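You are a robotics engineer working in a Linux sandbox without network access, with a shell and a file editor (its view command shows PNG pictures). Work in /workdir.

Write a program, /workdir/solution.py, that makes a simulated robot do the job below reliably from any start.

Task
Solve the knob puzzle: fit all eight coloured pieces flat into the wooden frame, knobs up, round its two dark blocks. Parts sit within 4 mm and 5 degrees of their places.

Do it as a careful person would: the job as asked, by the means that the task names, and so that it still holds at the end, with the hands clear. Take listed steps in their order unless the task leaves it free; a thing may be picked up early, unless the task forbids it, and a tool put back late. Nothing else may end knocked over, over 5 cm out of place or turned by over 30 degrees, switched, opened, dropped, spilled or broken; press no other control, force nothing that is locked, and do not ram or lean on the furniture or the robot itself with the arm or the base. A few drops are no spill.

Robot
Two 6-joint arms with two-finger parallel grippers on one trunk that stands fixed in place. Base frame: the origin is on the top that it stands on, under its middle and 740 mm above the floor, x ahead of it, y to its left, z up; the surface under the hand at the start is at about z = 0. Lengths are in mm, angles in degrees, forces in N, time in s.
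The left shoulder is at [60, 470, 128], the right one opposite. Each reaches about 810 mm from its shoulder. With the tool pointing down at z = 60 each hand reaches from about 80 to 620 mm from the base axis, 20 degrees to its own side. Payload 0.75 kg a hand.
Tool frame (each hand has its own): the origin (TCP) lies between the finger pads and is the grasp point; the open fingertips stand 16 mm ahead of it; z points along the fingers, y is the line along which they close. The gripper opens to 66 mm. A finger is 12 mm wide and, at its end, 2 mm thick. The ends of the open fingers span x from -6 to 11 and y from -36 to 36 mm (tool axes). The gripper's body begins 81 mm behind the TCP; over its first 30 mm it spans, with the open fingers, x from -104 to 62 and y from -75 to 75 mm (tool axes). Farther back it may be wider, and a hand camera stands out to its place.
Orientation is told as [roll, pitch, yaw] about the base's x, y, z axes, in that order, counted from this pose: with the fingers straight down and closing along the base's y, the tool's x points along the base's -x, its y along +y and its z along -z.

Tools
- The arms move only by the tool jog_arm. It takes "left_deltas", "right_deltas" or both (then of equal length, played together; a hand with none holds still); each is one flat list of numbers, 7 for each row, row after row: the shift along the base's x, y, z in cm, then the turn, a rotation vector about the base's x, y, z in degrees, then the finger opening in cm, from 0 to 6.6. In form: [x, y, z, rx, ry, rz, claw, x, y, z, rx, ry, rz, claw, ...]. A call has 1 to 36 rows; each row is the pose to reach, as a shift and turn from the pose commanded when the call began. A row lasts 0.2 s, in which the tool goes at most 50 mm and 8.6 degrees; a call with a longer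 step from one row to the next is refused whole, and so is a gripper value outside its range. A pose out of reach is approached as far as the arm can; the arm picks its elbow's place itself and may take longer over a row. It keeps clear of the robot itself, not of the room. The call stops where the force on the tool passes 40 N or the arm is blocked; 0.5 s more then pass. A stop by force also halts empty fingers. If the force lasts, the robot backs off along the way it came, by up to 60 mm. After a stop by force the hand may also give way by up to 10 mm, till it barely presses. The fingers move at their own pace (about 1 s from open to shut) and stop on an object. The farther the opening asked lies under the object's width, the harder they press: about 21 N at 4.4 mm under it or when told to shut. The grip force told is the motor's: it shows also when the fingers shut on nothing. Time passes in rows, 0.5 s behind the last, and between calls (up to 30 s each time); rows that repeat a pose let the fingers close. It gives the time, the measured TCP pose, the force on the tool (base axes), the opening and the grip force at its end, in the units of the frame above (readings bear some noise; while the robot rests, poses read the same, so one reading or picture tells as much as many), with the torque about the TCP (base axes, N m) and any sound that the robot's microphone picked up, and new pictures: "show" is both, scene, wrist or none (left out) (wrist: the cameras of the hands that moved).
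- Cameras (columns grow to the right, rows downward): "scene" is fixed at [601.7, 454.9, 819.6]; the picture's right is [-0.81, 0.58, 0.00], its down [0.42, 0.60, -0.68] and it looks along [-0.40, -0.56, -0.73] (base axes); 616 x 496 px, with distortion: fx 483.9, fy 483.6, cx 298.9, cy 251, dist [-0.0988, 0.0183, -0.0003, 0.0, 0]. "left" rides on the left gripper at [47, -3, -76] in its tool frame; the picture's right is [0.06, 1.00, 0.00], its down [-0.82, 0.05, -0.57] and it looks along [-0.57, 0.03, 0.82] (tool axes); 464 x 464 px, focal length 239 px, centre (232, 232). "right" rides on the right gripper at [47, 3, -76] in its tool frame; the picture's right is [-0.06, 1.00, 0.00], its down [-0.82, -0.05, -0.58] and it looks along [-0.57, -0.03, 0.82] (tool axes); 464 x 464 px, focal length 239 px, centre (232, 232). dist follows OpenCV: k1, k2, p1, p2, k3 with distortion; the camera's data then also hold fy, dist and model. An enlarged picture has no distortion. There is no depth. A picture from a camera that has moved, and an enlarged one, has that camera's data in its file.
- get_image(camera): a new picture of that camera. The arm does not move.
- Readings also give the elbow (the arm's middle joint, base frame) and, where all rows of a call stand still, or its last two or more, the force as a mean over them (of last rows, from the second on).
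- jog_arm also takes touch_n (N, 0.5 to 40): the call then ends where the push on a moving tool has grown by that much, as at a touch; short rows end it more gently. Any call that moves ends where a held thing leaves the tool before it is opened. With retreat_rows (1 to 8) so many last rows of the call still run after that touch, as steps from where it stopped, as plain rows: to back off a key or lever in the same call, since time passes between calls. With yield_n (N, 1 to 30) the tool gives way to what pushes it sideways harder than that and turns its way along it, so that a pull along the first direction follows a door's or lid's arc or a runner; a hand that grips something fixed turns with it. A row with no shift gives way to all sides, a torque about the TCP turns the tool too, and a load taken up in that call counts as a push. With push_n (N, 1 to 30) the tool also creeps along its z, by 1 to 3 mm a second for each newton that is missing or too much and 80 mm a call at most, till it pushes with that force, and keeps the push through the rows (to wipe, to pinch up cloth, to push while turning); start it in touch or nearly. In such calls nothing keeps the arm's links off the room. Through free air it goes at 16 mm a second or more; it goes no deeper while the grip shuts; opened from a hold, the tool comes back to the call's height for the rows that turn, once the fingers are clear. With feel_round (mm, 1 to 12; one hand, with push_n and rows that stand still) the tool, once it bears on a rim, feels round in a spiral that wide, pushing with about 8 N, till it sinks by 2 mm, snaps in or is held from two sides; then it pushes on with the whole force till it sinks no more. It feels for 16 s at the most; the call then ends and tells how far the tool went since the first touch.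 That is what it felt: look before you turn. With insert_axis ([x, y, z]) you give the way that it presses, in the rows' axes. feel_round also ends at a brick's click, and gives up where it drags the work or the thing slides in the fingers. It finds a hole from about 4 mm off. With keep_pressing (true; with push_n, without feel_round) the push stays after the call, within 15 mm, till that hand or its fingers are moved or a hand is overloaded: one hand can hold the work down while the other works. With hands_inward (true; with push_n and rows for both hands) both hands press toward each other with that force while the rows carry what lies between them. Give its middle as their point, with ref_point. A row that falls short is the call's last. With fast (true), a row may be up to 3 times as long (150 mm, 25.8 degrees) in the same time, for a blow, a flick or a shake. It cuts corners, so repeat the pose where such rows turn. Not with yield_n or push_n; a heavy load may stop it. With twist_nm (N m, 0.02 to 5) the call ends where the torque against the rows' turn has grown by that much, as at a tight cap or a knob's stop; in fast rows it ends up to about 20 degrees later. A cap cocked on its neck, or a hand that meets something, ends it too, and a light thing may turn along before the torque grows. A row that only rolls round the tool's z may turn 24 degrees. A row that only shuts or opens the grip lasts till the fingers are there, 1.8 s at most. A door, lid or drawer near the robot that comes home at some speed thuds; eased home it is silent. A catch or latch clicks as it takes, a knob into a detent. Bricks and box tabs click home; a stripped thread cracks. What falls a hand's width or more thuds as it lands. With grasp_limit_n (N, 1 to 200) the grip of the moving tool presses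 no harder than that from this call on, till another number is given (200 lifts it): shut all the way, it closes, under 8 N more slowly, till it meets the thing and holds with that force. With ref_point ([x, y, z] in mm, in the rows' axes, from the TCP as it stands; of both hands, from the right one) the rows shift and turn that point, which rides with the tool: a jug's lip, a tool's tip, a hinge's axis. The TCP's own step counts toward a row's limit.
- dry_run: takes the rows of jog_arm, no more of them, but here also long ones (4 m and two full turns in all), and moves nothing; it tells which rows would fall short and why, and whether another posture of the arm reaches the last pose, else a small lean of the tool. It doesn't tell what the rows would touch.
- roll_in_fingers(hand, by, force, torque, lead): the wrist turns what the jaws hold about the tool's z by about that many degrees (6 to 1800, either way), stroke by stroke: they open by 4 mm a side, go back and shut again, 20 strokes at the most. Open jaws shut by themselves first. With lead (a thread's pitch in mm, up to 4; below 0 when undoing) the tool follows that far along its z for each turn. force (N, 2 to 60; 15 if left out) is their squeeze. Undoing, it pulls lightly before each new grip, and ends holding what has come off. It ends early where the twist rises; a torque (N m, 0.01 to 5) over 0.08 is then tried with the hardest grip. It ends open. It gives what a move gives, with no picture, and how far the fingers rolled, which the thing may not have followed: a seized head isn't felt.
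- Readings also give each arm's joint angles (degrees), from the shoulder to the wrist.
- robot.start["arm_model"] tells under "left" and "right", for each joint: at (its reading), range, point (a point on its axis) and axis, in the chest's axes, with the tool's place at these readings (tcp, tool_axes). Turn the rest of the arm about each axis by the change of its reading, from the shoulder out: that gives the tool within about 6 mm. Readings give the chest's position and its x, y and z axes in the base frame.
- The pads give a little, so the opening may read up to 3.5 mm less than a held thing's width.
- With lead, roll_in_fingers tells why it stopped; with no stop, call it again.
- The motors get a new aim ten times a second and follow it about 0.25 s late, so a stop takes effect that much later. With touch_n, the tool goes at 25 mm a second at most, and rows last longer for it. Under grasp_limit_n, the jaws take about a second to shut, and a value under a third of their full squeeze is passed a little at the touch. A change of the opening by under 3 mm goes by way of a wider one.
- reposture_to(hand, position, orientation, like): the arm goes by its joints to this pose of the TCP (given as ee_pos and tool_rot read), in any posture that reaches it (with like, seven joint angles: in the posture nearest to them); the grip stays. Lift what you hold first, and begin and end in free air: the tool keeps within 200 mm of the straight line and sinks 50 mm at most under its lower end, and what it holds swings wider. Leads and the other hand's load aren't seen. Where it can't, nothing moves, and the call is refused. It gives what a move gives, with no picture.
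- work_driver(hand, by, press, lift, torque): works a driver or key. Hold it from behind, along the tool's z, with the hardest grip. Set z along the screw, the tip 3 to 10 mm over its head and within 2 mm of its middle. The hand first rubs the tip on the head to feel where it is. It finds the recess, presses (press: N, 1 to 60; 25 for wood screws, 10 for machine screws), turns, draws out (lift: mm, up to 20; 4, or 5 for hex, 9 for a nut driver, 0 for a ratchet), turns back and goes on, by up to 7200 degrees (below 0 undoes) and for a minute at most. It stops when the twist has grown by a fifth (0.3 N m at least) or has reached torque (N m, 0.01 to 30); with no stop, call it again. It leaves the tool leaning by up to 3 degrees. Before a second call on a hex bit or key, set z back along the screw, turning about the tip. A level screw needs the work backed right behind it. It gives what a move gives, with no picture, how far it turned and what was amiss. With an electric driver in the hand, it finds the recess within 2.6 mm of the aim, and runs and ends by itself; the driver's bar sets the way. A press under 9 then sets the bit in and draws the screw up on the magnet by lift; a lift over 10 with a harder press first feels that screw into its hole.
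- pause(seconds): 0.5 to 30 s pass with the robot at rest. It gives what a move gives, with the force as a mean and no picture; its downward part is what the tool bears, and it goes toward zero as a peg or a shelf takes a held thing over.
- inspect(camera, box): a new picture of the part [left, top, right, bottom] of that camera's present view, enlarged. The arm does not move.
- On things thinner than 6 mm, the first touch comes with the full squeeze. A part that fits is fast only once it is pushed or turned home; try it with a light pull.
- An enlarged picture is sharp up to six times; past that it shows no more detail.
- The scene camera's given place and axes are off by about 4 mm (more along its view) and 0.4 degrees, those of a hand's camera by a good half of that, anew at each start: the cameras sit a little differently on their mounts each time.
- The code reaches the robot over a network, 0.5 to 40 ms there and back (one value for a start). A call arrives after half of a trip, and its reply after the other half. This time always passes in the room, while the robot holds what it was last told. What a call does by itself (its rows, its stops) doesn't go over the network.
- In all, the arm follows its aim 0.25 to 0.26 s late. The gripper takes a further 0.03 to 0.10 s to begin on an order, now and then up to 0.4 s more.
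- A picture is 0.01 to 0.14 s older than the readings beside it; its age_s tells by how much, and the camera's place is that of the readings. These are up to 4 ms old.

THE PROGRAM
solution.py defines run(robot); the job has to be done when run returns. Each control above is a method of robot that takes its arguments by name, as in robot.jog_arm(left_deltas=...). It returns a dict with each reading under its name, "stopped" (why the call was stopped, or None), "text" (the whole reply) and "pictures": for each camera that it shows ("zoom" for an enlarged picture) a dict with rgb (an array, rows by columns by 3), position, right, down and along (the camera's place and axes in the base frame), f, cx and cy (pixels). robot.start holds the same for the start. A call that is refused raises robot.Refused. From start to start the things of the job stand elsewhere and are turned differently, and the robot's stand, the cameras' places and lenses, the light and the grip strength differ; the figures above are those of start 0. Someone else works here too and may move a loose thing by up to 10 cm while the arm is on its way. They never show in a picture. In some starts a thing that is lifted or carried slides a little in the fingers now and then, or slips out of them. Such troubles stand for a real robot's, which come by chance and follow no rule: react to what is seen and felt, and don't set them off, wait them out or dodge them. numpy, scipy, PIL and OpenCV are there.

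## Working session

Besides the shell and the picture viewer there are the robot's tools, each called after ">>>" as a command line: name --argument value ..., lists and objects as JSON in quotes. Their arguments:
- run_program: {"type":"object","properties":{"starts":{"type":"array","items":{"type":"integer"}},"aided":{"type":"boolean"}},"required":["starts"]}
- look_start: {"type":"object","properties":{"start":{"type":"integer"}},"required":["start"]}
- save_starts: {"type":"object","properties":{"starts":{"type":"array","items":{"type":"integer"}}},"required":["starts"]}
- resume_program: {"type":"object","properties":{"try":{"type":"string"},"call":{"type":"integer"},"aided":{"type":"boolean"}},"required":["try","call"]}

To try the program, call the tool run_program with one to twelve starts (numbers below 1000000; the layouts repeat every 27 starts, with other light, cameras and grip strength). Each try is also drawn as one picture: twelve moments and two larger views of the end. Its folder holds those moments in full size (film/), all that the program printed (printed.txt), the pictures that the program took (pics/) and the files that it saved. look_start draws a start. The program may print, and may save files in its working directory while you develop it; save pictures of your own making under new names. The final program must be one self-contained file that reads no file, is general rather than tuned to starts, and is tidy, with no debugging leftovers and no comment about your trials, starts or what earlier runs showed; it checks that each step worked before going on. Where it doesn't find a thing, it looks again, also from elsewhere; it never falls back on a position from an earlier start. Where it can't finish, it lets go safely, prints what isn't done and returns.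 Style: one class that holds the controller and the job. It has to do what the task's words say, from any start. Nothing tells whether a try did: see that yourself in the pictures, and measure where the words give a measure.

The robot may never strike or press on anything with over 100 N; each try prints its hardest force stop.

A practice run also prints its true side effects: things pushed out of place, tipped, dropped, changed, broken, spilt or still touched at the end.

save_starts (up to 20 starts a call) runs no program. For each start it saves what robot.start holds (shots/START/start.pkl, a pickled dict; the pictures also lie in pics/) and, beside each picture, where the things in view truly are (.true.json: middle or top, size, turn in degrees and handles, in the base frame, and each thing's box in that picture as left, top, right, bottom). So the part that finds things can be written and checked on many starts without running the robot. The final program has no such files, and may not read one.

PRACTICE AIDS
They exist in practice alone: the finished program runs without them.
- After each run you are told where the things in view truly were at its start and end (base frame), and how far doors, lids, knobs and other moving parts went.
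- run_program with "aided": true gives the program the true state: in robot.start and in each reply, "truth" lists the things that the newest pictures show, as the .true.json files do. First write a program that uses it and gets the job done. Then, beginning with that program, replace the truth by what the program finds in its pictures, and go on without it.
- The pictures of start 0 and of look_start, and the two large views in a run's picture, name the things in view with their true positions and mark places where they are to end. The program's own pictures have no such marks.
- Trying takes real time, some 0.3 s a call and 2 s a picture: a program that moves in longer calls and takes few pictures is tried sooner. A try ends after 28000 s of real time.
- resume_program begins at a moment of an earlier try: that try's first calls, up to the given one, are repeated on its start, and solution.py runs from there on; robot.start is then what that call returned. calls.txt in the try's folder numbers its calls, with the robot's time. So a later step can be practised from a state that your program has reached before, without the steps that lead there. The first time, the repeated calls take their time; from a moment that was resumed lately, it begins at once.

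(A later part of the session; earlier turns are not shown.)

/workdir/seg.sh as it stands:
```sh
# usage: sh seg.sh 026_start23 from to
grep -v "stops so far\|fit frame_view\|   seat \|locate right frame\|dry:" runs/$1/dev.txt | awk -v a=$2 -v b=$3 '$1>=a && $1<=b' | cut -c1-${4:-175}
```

```bash
cd /workdir && cp main.py v4.py; sh seg.sh 027_start15 385 450; echo ....; sh seg.sh 027_start68 325 425
```

```text
 387     check_grip green [443.1 -212.2 53.4 y-165.6 t0.3] sh1.00 n65 sc60 near 1.01 t1.6 TRUE[ 443.8 -210.9 -165. ] z50 t1
 387     fit sight [435.0 -265.8 3.2 y-165.9 t0.0] sh0.97 n248 sc217 [0.12, 0.12, 0.2]
 390     check_grip green [441.7 -212.7 32.9 y-165.8 t0.2] sh1.00 n64 sc60 near 1.01 t0.2 TRUE[ 441.8 -210.9 -165. ] z29 t1
 390     fit sight [435.2 -266.2 3.5 y-166.1 t0.1] sh0.90 n159 sc134 [0.14, 0.14, 0.22]
 390   SIGHT [0.9 -0.3 19.5 y0.3 t0.1] aside 1.0 up 19.6 TRUE[ 441.8 -210.9 -165. ] z29 t1
 393     settle 0.5 2 [ 0.1  0.4 -0.5  0.2  0.2 -0. ]
 399   LOWER green (-0.8 -0.9 12.7 F0) (-0.6 -0.2 9.1 F0) (-0.3 -0.3 6.7 F-1) (-0.1 -0.3 5.2 F0) (0.8 -0.3 2.5 F3) (0.9 -0.3 1.9 F3)
 401     check_grip green [443.5 -212.5 15.6 y-165.3 t4.7] sh1.00 n65 sc64 FREE 2.11 t4.7 TRUE[ 442.6 -210.1 -164. ] z10 t5
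 401     fit sight [435.0 -266.0 3.4 y-166.2 t0.1] sh0.88 n126 sc104 [0.13, 0.14, 0.23]
 401   SIGHT [-0.9 0.0 2.3 y0.9 t4.8] aside 1.3 up 5.7 TRUE[ 442.6 -210.1 -164. ] z10 t5
 404     check_grip green [443.1 -212.5 32.5 y-165.7 t5.0] sh0.94 n62 sc55 near 1.04 t5.9 TRUE[ 442.6 -211.1 -164. ] z27 t5
 404     fit sight [435.2 -265.8 3.3 y-166.2 t0.0] sh0.93 n168 sc143 [0.14, 0.13, 0.22]
 404   SIGHT [-0.4 0.1 19.3 y0.4 t5.0] aside 0.5 up 22.9 TRUE[ 442.6 -211.1 -164. ] z27 t5
 406     settle 0.5 1 [ 0.3  0.4 -0.4  0.3 -0.1 -0.1]
 412   LOWER green (-0.7 0.2 10.7 F-1) (-0.9 -0.4 10.3 F-0) (-1.0 -0.4 7.6 F-0) (-0.7 -0.5 6.7 F1) (0.2 -0.4 4.4 F2) (0.6 -0.5 2.8 F5)
 414     check_grip green [442.6 -212.1 21.4 y-164.9 t3.9] sh0.90 n57 sc48 FREE 1.61 t3.9 TRUE[ 442.6 -210.1 -164. ] z10 t5
 414     fit sight [435.2 -265.1 3.6 y-166.2 t0.1] sh0.91 n126 sc104 [0.19, 0.16, 0.22]
 414   SIGHT [0.1 0.3 7.7 y1.3 t3.8] aside 0.7 up 7.8 TRUE[ 442.6 -210.1 -164. ] z10 t5
 417     check_grip green [443.3 -213.5 29.8 y-165.0 t6.9] sh0.97 n62 sc54 FREE 1.48 t6.9 TRUE[ 441.6 -211.1 -164. ] z22 t5
 417 TROUBLE RuntimeError('the green piece is not seen upright in the fingers')
 423   locate scene frame [438.4 -279.7 3.3 y-165.4 t0.5] sh0.66 n469 sc284 TRUE[ 436. -264. -165.] z0 t0
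 424   locate scene orange None TRUE[ 187. -499.  177.] z0 t0
 425   locate scene orange None TRUE[ 187. -499.  177.] z0 t0
 426   locate scene orange None TRUE[ 187. -499.  177.] z0 t0
 427   locate scene white [360.2 66.3 0.7 y-8.8 t0.2] sh0.90 n69 sc52 TRUE[359.2  81.1  -9. ] z0 t0
 427 SPOT [303.9 -62.8 0.0 y33.7 t0.0] cpu8
 434   LOWER green (-0.2 0.2 12.7 F-1) (0.8 0.4 12.3 F2) (-0.4 1.8 9.6 F2) (0.7 2.1 9.2 F3)
 443   locate scene frame [438.2 -280.1 3.1 y-165.5 t0.6] sh0.84 n592 sc449 TRUE[ 436. -264. -165.] z0 t0
 444   locate scene orange [185.8 -522.8 -0.0 y176.6 t0.2] sh0.72 n59 sc38 TRUE[ 187. -499.  177.] z0 t0
 445   locate scene white [360.1 66.0 0.4 y-8.7 t0.2] sh0.83 n64 sc46 TRUE[359.2  81.1  -9. ] z0 t0
 446   locate scene green [302.9 -72.7 0.5 y33.6 t0.3] sh0.93 n81 sc64 TRUE[301.8 -55.9  33. ] z0 t0
....
 334 OVERVIEW [402.2 -285.6 1.8 y-36.5 t0.0] [-1.9  0.6  0. ] -1.0 [ 47.9   1.2 -76.4] {0: 646, 1: 698} seated 5 bias [0.03, 0.04, -0.03, 0.05, 0.05, 0.0] drag [ 0.2 -0.1  0.6
 364 PLAN purple right 144 lean -22 False 15.6 cpu6
 371   locate right purple [136.6 -570.2 -0.6 y-4.3 t0.7] sh0.98 n83 sc75 TRUE[ 134.5 -570.5   -3. ] z0 t0
 375     pick purple [136.6 -570.6 -0.3 y-4.8 t0.3] sh0.87 n67 sc56 near 1.10 t0.8 TRUE[ 134.5 -570.5   -3. ] z0 t0
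 378     pick purple [136.9 -570.7 -0.2 y-5.0 t0.7] sh0.86 n63 sc52 near 1.06 t1.3 TRUE[ 134.5 -570.5   -3. ] z0 t0
 382     check_grip purple [135.3 -572.1 -0.1 y-4.6 t0.7] sh0.85 n55 sc45 near 1.08 t2.2 TRUE[ 133.5 -571.5   -3. ] z0 t0
 384 SPOT [336.6 -506.5 0.0 y63.4 t0.0] cpu8
 387 SAYS stopped in row 9 (right hand): the held thing left the tool; the commanded pose is now the measured one
 387 TROUBLE RuntimeError('the right arm was stopped: stopped in row 9 (right hand): the held thing left the tool; the commanded pose is now the measured one')
 397   locate scene frame [401.2 -288.9 -1.8 y-36.5 t0.3] sh0.86 n630 sc497 TRUE[ 402. -288.  -36.] z0 t0
 398   locate scene purple [356.2 -501.7 0.0 y71.9 t0.2] sh0.85 n72 sc54 TRUE[ 358.5 -502.6   73. ] z0 t0
 399   locate scene white [221.1 20.3 -0.2 y-39.3 t0.2] sh0.89 n73 sc57 TRUE[219.5  18.6 -39. ] z0 t0
 400   locate scene green [167.0 -139.7 -0.2 y-111.3 t0.2] sh0.92 n83 sc68 TRUE[ 166.2 -143.  -110. ] z0 t0
 413 OVERVIEW [400.5 -286.3 1.8 y-36.5 t0.0] [-1.9  1.3  0. ] -1.0 [ 47.9   1.2 -76.4] {0: 646, 1: 698} seated 5 bias [-0.04, 0.23, -0.07, 0.03, -0.05, -0.0] drag [ 0.3 -0.3 -
 415 PLAN white right 204 lean 0 True 0.6 cpu7
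 420   locate right white [215.7 20.1 2.6 y-38.7 t0.1] sh0.99 n84 sc77 TRUE[219.5  18.6 -39. ] z0 t0
 424     pick white [216.0 20.3 3.2 y-39.4 t0.3] sh1.00 n84 sc74 near 1.04 t3.1 TRUE[219.5  18.6 -39. ] z0 t0
```

View /workdir/runs/027_start68/film.png

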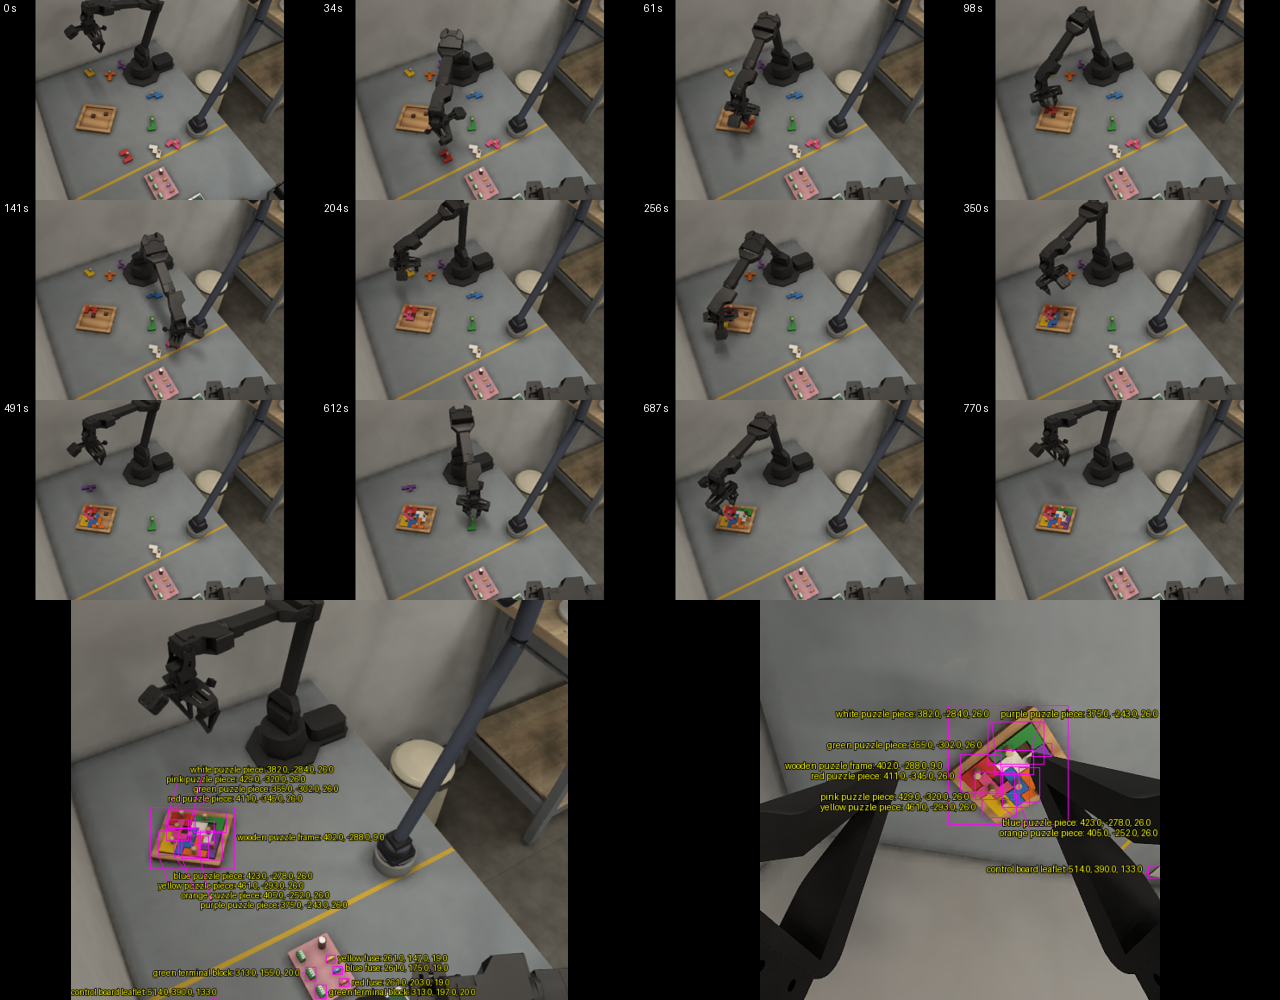

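```bash
cd /workdir && ls && wc -l src/*.py main.py
```

```text
KEEP
__pycache__
a.txt
b.txt
build.sh
col.py
dev.py
dev.txt
ed.py
kin.py
main.py
mont.py
off.py
pics
plot.py
probe_base.py
probe_cap.py
probe_motion.py
puz.py
rect.py
rep.sh
runs
sab.py
seg.sh
shots
solution.py
src
start0
survey.py
t1.py
t10.py
t11.py
t12.py
t13.py
t14.py
t15.py
t16.py
t17.py
t18.py
t19.py
t2.py
t20.py
t21.py
t22.py
t23.py
t24.py
t25.py
t26.py
t27.py
t28.py
t29.py
t3.py
t30.py
t31.py
t4.py
t5.py
t6.py
t7.py
t8.py
t9.py
v1.py
v2.py
v3.py
v4.py
vis.py
walls.py
xlib.py
   114 src/a_head.py
    70 src/b_models.py
   175 src/c_arm.py
   325 src/d_vision.py
   192 src/e_plan.py
   355 src/f_job.py
  1231 main.py
  2462 total
```

```bash
cd /workdir && sed -n 1,420p main.py
```

```text
"""Fit the eight pieces of a knob puzzle into their wooden frame.

Lengths are in mm, angles in degrees, and poses are 4 x 4 matrices in the base frame.
A piece's origin lies in its underside below the knob, the frame's in the middle of its underside.
"""
import itertools
from types import SimpleNamespace

import cv2
import numpy as np
from numpy.linalg import inv, norm
from scipy.spatial.transform import Rotation

# The only tiling of the frame, seen from above. Capitals mark the cells that carry a knob.
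TILING = """
    purple orange ORANGE orange blue   yellow yellow
    PURPLE purple orange blue   blue   YELLOW yellow
    purple white  orange BLUE   pink   pink   yellow
    purple WHITE  white  blue   block  PINK   pink
    green  block  white  white  red    pink   red
    green  green  GREEN  green  red    RED    red
"""
PIECES = ("red", "pink", "yellow", "blue", "orange", "purple", "white", "green")
CELL = 20.0
PIECE_HALF, PIECE_TOP, BEVEL = 9.5, 12.0, 1.5
KNOB_RADIUS, KNOB_TOP = 6.5, 32.0
FRAME_OUTER, FRAME_INNER = (85.7, 75.7), (70.6, 60.6)
FRAME_FLOOR, FRAME_TOP, BLOCK_HALF = 10.0, 18.0, 9.6

# Hue, hue tolerance, least and greatest saturation, with the table's colour taken as grey.
TINTS = {
    "red": (2.4, 9, 0.45, 2), "orange": (20, 6, 0.63, 2), "yellow": (43, 7, 0.6, 2),
    "green": (123, 35, 0.22, 2), "blue": (214, 25, 0.25, 2), "purple": (276, 25, 0.22, 2),
    "pink": (343, 10, 0.35, 2), "frame": (29.5, 8, 0.28, 0.66),
}

SHOULDERS = {"left": np.array([60.0, 470.0, 128.0]), "right": np.array([60.0, -470.0, 128.0])}
OTHER = {"left": "right", "right": "left"}
UPPER_ARM, FOREARM, HAND_LENGTH, ELBOW_BEND = 305.9, 300.0, 200.0, 11.2
JOINT_LOW = np.array([-110, -95, 10, -100, 12, -173])
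JOINT_HIGH = np.array([110, 66, 172, 100, 122, 173])
TOOL_DOWN = np.diag([-1.0, 1.0, -1.0, 1.0])
PAD_X, TIP_Z, TIP_CORNER = 3.0, 16.0, (7.9, 0.5)
WIDE, NARROW, SHUT = 6.6, 3.2, 0.0

# Outermost points of the gripper's body with its two cameras and of the open fingers, in tool axes.
HAND_POINTS = np.array([(x, side * y, z) for side in (-1, 1) for x, y, z in (
    (18, 75, -80), (-18, 75, -80), (18, 75, -104), (-18, 75, -104), (56, 15, -66), (64, 15, -85),
    (-60, 20, -110), (-100, 26, -96), (-118, 26, -120), (-100, 26, -145), (30, 32, -200), (-30, 32, -200))])
FINGER_POINTS = np.array([(x, side * y, z) for side in (-1, 0, 1)
                          for x, y, z in ((4, 42, 14), (26, 59, -44), (-26, 59, -44))])
UPPER_ARM_POINTS = np.array([(-15, -35, 305), (-15, 35, 305)])

HAND_ZOOM = (82, 0, 382, 300)
OVERLOOKS = ((25, -50, -172), (25, 50, -172))
GRASP_YAWS, GRASP_LEANS = range(0, 360, 12), (0, 8, -8, 15, -15, 22, -22, 29, -29, 36, -36, 42, -42)

# Heights of a piece's underside over the table and over the frame's floor, and of the empty tool.
CARRY_HEIGHT, APPROACH, HOVER, TRAVEL_HEIGHT = 56.0, 48.0, 14.5, 105.0
PARKING = {"left": (240.0, 380.0, 240.0), "right": (300.0, -400.0, 260.0)}
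ROUNDS = 30
LOOKOUTS = (("right", 200, -150), ("left", 250, 110), ("right", 400, -300),
            ("right", 260, -410), ("left", 400, 60), ("right", 140, -260))


def pose(position=(0, 0, 0), turn=(0, 0, 0)):
    """The pose with this position and this rotation vector."""
    result = np.eye(4)
    result[:3, :3] = cv2.Rodrigues(np.radians(np.array(turn, float)))[0]
    result[:3, 3] = position
    return result


def lying(x, y, yaw, z=0.0):
    return pose((x, y, z), (0, 0, yaw))


def raised(place, height):
    return pose((0, 0, height)) @ place


def turned(place, turn, about):
    """The pose after a turn about a point, both in the base frame."""
    return pose(about, turn) @ pose(-np.asarray(about, float)) @ place


def apply(place, points):
    return np.asarray(points, float) @ place[:3, :3].T + place[:3, 3]


def turn_of(place):
    return Rotation.from_matrix(place[:3, :3]).as_rotvec(degrees=True)


def yaw_of(place):
    return np.degrees(np.arctan2(place[1, 0] - place[0, 1], place[0, 0] + place[1, 1]))


def tilt_of(place):
    return np.degrees(np.arccos(np.clip(place[2, 2], -1, 1)))


def levelled(place):
    return lying(*place[:2, 3], yaw_of(place), place[2, 3])


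def wrap(angle):
    return (angle + 180) % 360 - 180


def ramp(value):
    """A soft step from 0 to 1 round zero."""
    return np.clip(value + 0.5, 0, 1)


class KnobPuzzle:
    """The arms' controller, the vision and the job. A step that fails raises RuntimeError."""

    def __init__(self, robot):
        self.robot = robot
        self.arms = {hand: self.new_arm(hand) for hand in SHOULDERS}
        self.read(robot.start)
        for hand, arm in self.arms.items():
            arm.aim = self.forward(hand, arm.joints + self.lead(hand, arm.joints, 0))
        self.models = {name: self.piece_model(name) for name in PIECES}
        self.models["frame"] = self.frame_model()
        self.table_colours = {}
        self.walls = {}
        self.extent = np.array([480.0, 570.0, 0.0])
        self.setbacks = []
        self.places = {}
        self.seated = {}

    # ------------------------------------------------------------------ shapes

    @staticmethod
    def cells_of(word):
        """The middles, in the frame, of the tiling's cells that bear this word."""
        rows = [row.split() for row in TILING.strip().splitlines()]
        return [(CELL * (i - 3), CELL * (2.5 - j))
                for j, row in enumerate(rows) for i, entry in enumerate(row) if entry == word]

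    @staticmethod
    def rectangle(middle, half, margin):
        """Points along the sides of a rectangle, short of its corners, and their outward normals."""
        points, normals = [], []
        for axis, sign in itertools.product((0, 1), (-1, 1)):
            normal, length = sign * np.eye(2)[axis], half[1 - axis] - margin
            for along in np.linspace(-length, length, int(length) + 1):
                points.append(middle + half[axis] * normal + along * np.eye(2)[1 - axis])
                normals.append(normal)
        return np.array(points), np.array(normals)

    def piece_model(self, name):
        """A piece as cells, as boxes that block the view, and as edges with their side's profile."""
        knob = self.cells_of(name.upper())[0]
        cells = np.array([knob] + self.cells_of(name)) - knob
        points, normals = [], []
        for cell in cells:
            point, normal = self.rectangle(cell, (PIECE_HALF, PIECE_HALF), 2.0)
            outer = norm((cell + CELL * normal)[:, None] - cells, axis=2).min(1) > 1
            points.append(point[outer])
            normals.append(normal[outer])
        boxes = [[(*(np.minimum(a, b) - PIECE_HALF), 0), (*(np.maximum(a, b) + PIECE_HALF), PIECE_TOP - BEVEL / 2)]
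                 for a, b in itertools.combinations(cells, 2) if norm(a - b) < CELL + 1]
        profile = np.array([(0, 0), (0, PIECE_TOP - BEVEL), (-BEVEL, PIECE_TOP)])
        return SimpleNamespace(
            cells=cells, boxes=np.array(boxes), knob=True, top=PIECE_TOP, slot=pose((*knob, FRAME_FLOOR)),
            middle=(cells.min(0) + cells.max(0)) / 2, radius=45.0,
            edges=[(name, np.vstack(points), np.vstack(normals), profile)])

    def frame_model(self):
        (ox, oy), (ix, iy), top = FRAME_OUTER, FRAME_INNER, FRAME_TOP - BEVEL / 2
        boxes = [[(-ox, -oy, 0), (-ix, oy, top)], [(ix, -oy, 0), (ox, oy, top)],
                 [(-ox, -oy, 0), (ox, -iy, top)], [(-ox, iy, 0), (ox, oy, top)]]
        edges = [("frame", *self.rectangle(np.zeros(2), FRAME_OUTER, 9),
                  np.array([(0, 0), (0, FRAME_TOP - 0.6), (-0.6, FRAME_TOP)]))]
        for cell in np.array(self.cells_of("block")):
            boxes.append([(*(cell - BLOCK_HALF), FRAME_FLOOR), (*(cell + BLOCK_HALF), top)])
            edges.append(("block", *self.rectangle(cell, (BLOCK_HALF, BLOCK_HALF), 2.5),
                          np.array([(0, FRAME_FLOOR), (0, FRAME_TOP - BEVEL), (-BEVEL, FRAME_TOP)])))
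        return SimpleNamespace(boxes=np.array(boxes), knob=False, top=FRAME_TOP, edges=edges,
                               middle=np.zeros(2), radius=112.0)

    # ------------------------------------------------------------------ arms

    @staticmethod
    def new_arm(hand):
        """An arm's state: lean and spin correct its readings, bias and drag its friction model."""
        side = 1 if hand == "right" else -1
        mount = pose((47, 2.8 * side, -76))
        mount[:3, :3] = Rotation.from_matrix(
            [[-0.06 * side, -0.817, -0.574], [0.998, -0.049 * side, -0.034 * side], [0, -0.575, 0.818]]).as_matrix()
        return SimpleNamespace(mount=mount, mount_samples=[], lean=np.zeros(3), spin=0.0, tilt_doubt=3.0,
                               bias=np.zeros(6), drag=np.zeros(6), claw=WIDE, parked=False,
                               held=None, grasp=None, grip=None, origin=None)

    @staticmethod
    def inverse(hand, tool):
        """The six joint angles at which the robot reads this tool pose."""
        x, y, z = tool[:3, 3] - HAND_LENGTH * tool[:3, 2] - SHOULDERS[hand]
        azimuth, out, span = np.arctan2(y, x), np.hypot(x, y), norm((x, y, z))
        upper = np.arctan2(z, out) + np.arccos(
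            np.clip((UPPER_ARM ** 2 + span ** 2 - FOREARM ** 2) / (2 * UPPER_ARM * span), -1, 1))
        fore = np.arctan2(z - UPPER_ARM * np.sin(upper), out - UPPER_ARM * np.cos(upper))
        forearm = pose(turn=(0, 0, np.degrees(azimuth))) @ pose(turn=(0, -np.degrees(fore), 0))
        wrist = (forearm.T @ tool @ pose(turn=(0, -90, 0)))[:3, :3]
        angles = np.degrees([azimuth, np.pi / 2 - upper, upper - fore, np.arctan2(wrist[1, 0], -wrist[2, 0]),
                             np.arccos(np.clip(wrist[0, 0], -1, 1)), np.arctan2(wrist[0, 1], wrist[0, 2])])
        return angles + (0, -ELBOW_BEND, ELBOW_BEND, 0, 0, 0)

    @staticmethod
    def forward(hand, joints):
        """The tool pose that the robot reads at these joint angles."""
        return (pose(SHOULDERS[hand], (0, 0, joints[0])) @ pose(turn=(0, joints[1] + ELBOW_BEND - 90, 0))
                @ pose((UPPER_ARM, 0, 0), (0, joints[2] - ELBOW_BEND, 0)) @ pose(turn=(joints[3], 0, 0))
                @ pose((FOREARM, 0, 0), (0, joints[4], 0)) @ pose(turn=(joints[5], 0, 0))
                @ pose((HAND_LENGTH, 0, 0), (0, 90, 0)))

    @staticmethod
    def heading(hand, position):
        """The direction from an arm's shoulder to a position."""
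        return np.degrees(np.arctan2(*(position - SHOULDERS[hand])[1::-1]))

    def tool_for(self, hand, joints):
        """The tool's true pose at these joint angles: the wrist leans and spins against its readings."""
        arm, tool = self.arms[hand], self.forward(hand, joints)
        lean = apply(lying(0, 0, self.heading(hand, tool[:3, 3])), arm.lean)
        return turned(tool, lean, tool[:3, 3]) @ lying(0, 0, arm.spin)

    def joints_for(self, hand, tool):
        arm = self.arms[hand]
        lean = apply(lying(0, 0, self.heading(hand, tool[:3, 3])), arm.lean)
        return self.inverse(hand, turned(tool, -lean, tool[:3, 3]) @ lying(0, 0, -arm.spin))

    def read(self, reply):
        for hand, arm in self.arms.items():
            if hand + "_ee_pos" in reply:
                tool = pose(reply[hand + "_ee_pos"])
                tool[:3, :3] = Rotation.from_euler("xyz", reply[hand + "_tool_rot"], degrees=True).as_matrix()
                arm.joints = self.inverse(hand, tool @ TOOL_DOWN)
                arm.opening, arm.angles = reply[hand + "_opening"], reply[hand + "_joint angles"]

    def tool(self, hand):
        return self.tool_for(hand, self.arms[hand].joints)

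    def rows(self, hand, aims):
        """Commanded poses as the flat list that jog_arm takes."""
        arm, rows, last = self.arms[hand], [], np.zeros(3)
        for aim in aims:
            turn = turn_of(aim @ inv(arm.aim))
            last = min(turn, turn * (1 - 360 / max(norm(turn), 1e-9)) if norm(last) > 90 else turn,
                       key=lambda option: norm(option - last))
            rows += [*(aim - arm.aim)[:3, 3] / 10, *last, arm.claw]
        return [float(value) for value in rows]

    def send(self, hand, aims):
        """Command these poses one after the other, in rows that are short enough."""
        arm, steps = self.arms[hand], []
        for start, end in zip([arm.aim] + aims, aims):
            shift, turn = (end - start)[:3, 3], turn_of(end @ inv(start))
            count = int(max(norm(shift) / 48, norm(turn) / 8.4)) + 1
            steps += [pose(shift * part) @ turned(start, turn * part, start[:3, 3])
                      for part in np.arange(1, count + 1) / count]
        while steps:
            count = 1
            while count < min(len(steps), 36) and norm(turn_of(steps[count] @ inv(arm.aim))) < 165:
                count += 1
            reply = self.robot.jog_arm(**{hand + "_deltas": self.rows(hand, steps[:count])})
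            self.read(reply)
            arm.aim, steps = steps[count - 1], steps[count:]
            if reply["stopped"] or "out of reach" in reply["text"]:
                arm.aim = self.forward(hand, arm.joints)
                raise RuntimeError(f"the {hand} arm was stopped: {reply['stopped'] or 'out of reach'}")

    def anchor(self, hand):
        """Command the present aim outright, so that the robot's aim and this program's agree."""
        arm = self.arms[hand]
        angles = Rotation.from_matrix((arm.aim @ TOOL_DOWN)[:3, :3]).as_euler("xyz", degrees=True)
        self.read(self.robot.reposture_to(hand=hand, position=arm.aim[:3, 3].tolist(), orientation=angles.tolist(),
                                          like=list(arm.angles)))
        arm.bias[:] = 0

    def lead(self, hand, joints, way):
        """How far the command must lead the joints to move them one way (1, -1) or to hold them (0)."""
        arm, stretch = self.arms[hand], np.sin(np.radians(joints[1] + ELBOW_BEND))
        sag = np.array([0, -0.68 - 0.72 * stretch, -0.6, 0, 0, 0])
        friction = np.array([0.27, 0.45 + 0.45 * max(stretch, 0), 0.38 - 0.16 * stretch, 0.1, 0.12, 0.23])
        return sag + arm.bias + way * friction * (1 + arm.drag)

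    def follow(self, hand, path, learn=True):
        """Lead the joints along a path against their friction, and learn from where they stop."""
        arm = self.arms[hand]
        ways = np.clip(np.diff(np.vstack([arm.joints, path]), axis=0) * len(path) / 0.05, -1, 1)
        aims = [self.forward(hand, joints + self.lead(hand, joints, way)) for joints, way in zip(path, ways)]
        goal, way = path[-1], ways[-1]
        rest, arm.parked = self.lead(hand, goal, 0), False
        self.send(hand, aims + aims[-1:] * 2 + [self.forward(hand, goal + rest)])
        if learn:
            miss = np.clip(goal - arm.joints, -0.6, 0.6)
            friction = (self.lead(hand, goal, 1) - rest) / (1 + arm.drag)
            arm.bias = np.clip(arm.bias + np.array([0.2, 0.45, 0.25, 0.15, 0.2, 0.2]) * miss, -0.7, 0.7)
            arm.drag = np.clip(arm.drag + 0.12 * miss * way / friction, -0.7, 1.5)

    def set_claw(self, hand, claw):
        arm = self.arms[hand]
        arm.claw = claw
        self.send(hand, [arm.aim] * 2)

    def leg(self, hand, start, end, step, arc=False):
        """Poses from start to end, straight or round the shoulder, turning as the wrist's range allows."""
        first, last = self.joints_for(hand, start), self.joints_for(hand, end)
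        spin = (last - first) @ (1, 0, 0, 0, 0, -1)
        spin += wrap(yaw_of(end @ inv(start)) - spin)
        swing = turn_of(pose(turn=(0, 0, -spin)) @ end @ inv(start))
        shift = (end - start)[:3, 3]
        count = int(1.5 * max(norm(shift) / step, np.hypot(spin, norm(swing)) / 7)) + 1
        a, b = (complex(*(place[:3, 3] - SHOULDERS[hand])[:2]) for place in (start, end))
        poses = []
        for part in (1 - np.cos(np.pi * np.arange(1, count + 1) / count)) / 2:
            place = pose(turn=(0, 0, spin * part)) @ pose(turn=swing * part) @ start
            place[:3, 3] = start[:3, 3] + shift * part
            if arc:
                point = a * (b / a) ** part
                place[:2, 3] = SHOULDERS[hand][:2] + (point.real, point.imag)
            poses.append(place)
        return poses

    def move(self, hand, goal, step=12.0, learn=True):
        """Go straight to a pose."""
        self.follow(hand, [self.joints_for(hand, place) for place in self.leg(hand, self.tool(hand), goal, step)], learn)

    def error(self, hand, goal, point):
        """The shift of a point of the tool, and the turn, that are missing to the goal."""
        tool = self.tool(hand)
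        return np.r_[apply(goal, point) - apply(tool, point), turn_of(goal @ inv(tool))]

    def trim(self, hand, goal, point, learn=True):
        """Correct a small error with as few joints as will do, since each one that slips adds scatter."""
        joints, error = self.arms[hand].joints, self.error(hand, goal, point)
        for free, axes in (([3, 4, 5], [0, 1, 5]), ([1, 3, 4, 5], [0, 1, 2, 5])):
            nudges = np.eye(6)[free]
            effect = np.array([self.error(hand, self.tool_for(hand, joints + nudge), point) for nudge in nudges]).T
            change = np.linalg.solve(effect[axes], error[axes])
            left = error - effect @ change
            if abs(left[2]) < 1 and norm(left[3:5]) < 1.4 and abs(change).max() < 3:
                return self.follow(hand, [joints + np.where(abs(change) > 0.07, change, 0) @ nudges], learn)
        self.move(hand, goal, learn=learn)

    def settle(self, hand, goal, point, tolerance):
        """Bring a point of the tool to within about the tolerance of its goal, in plan and in yaw."""
        for trims, slack in enumerate(tolerance * np.linspace(1, 2, 10)):
            error = self.error(hand, goal, point)
            if norm(error[:2]) < slack and abs(error[5]) < slack and norm(error[2:5] / (1 + slack)) < 1:
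                return
            if trims > 1 and norm(error[:3]) > 5:
                raise RuntimeError(f"something is in the {hand} hand's way")
            self.trim(hand, goal, point)

    # ------------------------------------------------------------------ pictures

    def view(self, camera, box=None):
        """A new picture, or an enlarged part, with the camera's pose and with the table's colour made grey."""
        if camera in self.arms:
            self.read(self.robot.pause(seconds=0.5))
        if box is None:
            picture = self.robot.get_image(camera=camera)["pictures"][camera]
        else:
            picture = self.robot.inspect(camera=camera, box=[int(edge) for edge in box])["pictures"]["zoom"]
        return self.as_view(camera, picture)

    def as_view(self, camera, picture):
        image = np.array(picture["rgb"], np.float32)
        view = SimpleNamespace(camera=camera, size=np.array(image.shape[1::-1]), arm=self.arms.get(camera),
                               focal=np.array([picture["f"], picture.get("fy", picture["f"])]),
                               centre=np.array([picture["cx"], picture["cy"]]) - 0.5)
        if picture.get("dist") is not None:
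            lens = np.array([[view.focal[0], 0, view.centre[0]], [0, view.focal[1], view.centre[1]], [0, 0, 1]])
            image = cv2.undistort(image, lens, np.array(picture["dist"], float))
        if view.arm:
            view.pose, view.opening = self.tool(camera) @ view.arm.mount, view.arm.opening
        else:
            view.pose = pose(picture["position"])
            view.pose[:3, :3] = Rotation.from_matrix(
                np.array([picture["right"], picture["down"], picture["along"]], float).T).as_matrix()
        view.image = image
        if camera not in self.table_colours:
            colours, seen = self.from_above(view, np.arange(100, 620, 5), np.arange(-560, 150, 5), 0)
            colours = colours[seen & (colours.min(2) > 0.65 * colours.max(2))]
            bright = colours.sum(1) > 0.55 * np.percentile(colours.sum(1), 80)
            self.table_colours[camera] = np.median(colours[bright], axis=0)
        view.image = image / self.table_colours[camera]
        return view

    def zoom(self, view, place, model):
        """An enlarged picture of a thing that lies at about this place in the view."""
        ring = [(*(model.middle + (model.radius + 14) * np.array([np.cos(a), np.sin(a)])), model.top)
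                for a in np.arange(12) * np.pi / 6]
        pixels = self.project(view, apply(place, ring))
        low = np.clip(pixels.min(0), 0, view.size - 40)
        return self.view(view.camera, [*low, *np.clip(pixels.max(0), low + 40, view.size)])

    @staticmethod
    def project(view, points):
        local = apply(inv(view.pose), points)
        return local[:, :2] / np.maximum(local[:, 2:], 1) * view.focal + view.centre

    @staticmethod
    def at_fingertips(view, pixels):
        """Where the rays through these pixels cross the plane of the fingertips, in tool axes."""
        mount = view.arm.mount
        rays = np.c_[(pixels - view.centre) / view.focal, np.ones(len(pixels))] @ mount[:3, :3].T
        return mount[:3, 3] + rays * (TIP_Z - mount[2, 3]) / np.maximum(rays[:, 2:], 0.05)

    def in_sight(self, view, pixels, border=0):
        """Which pixels lie in the picture and beside the fingers."""
        inside = (pixels >= border).all(1) & (pixels <= view.size - 1 - border).all(1)
        if view.arm:
            x, y, _ = self.at_fingertips(view, pixels).T
            aside = abs(y) - view.opening / 2
```

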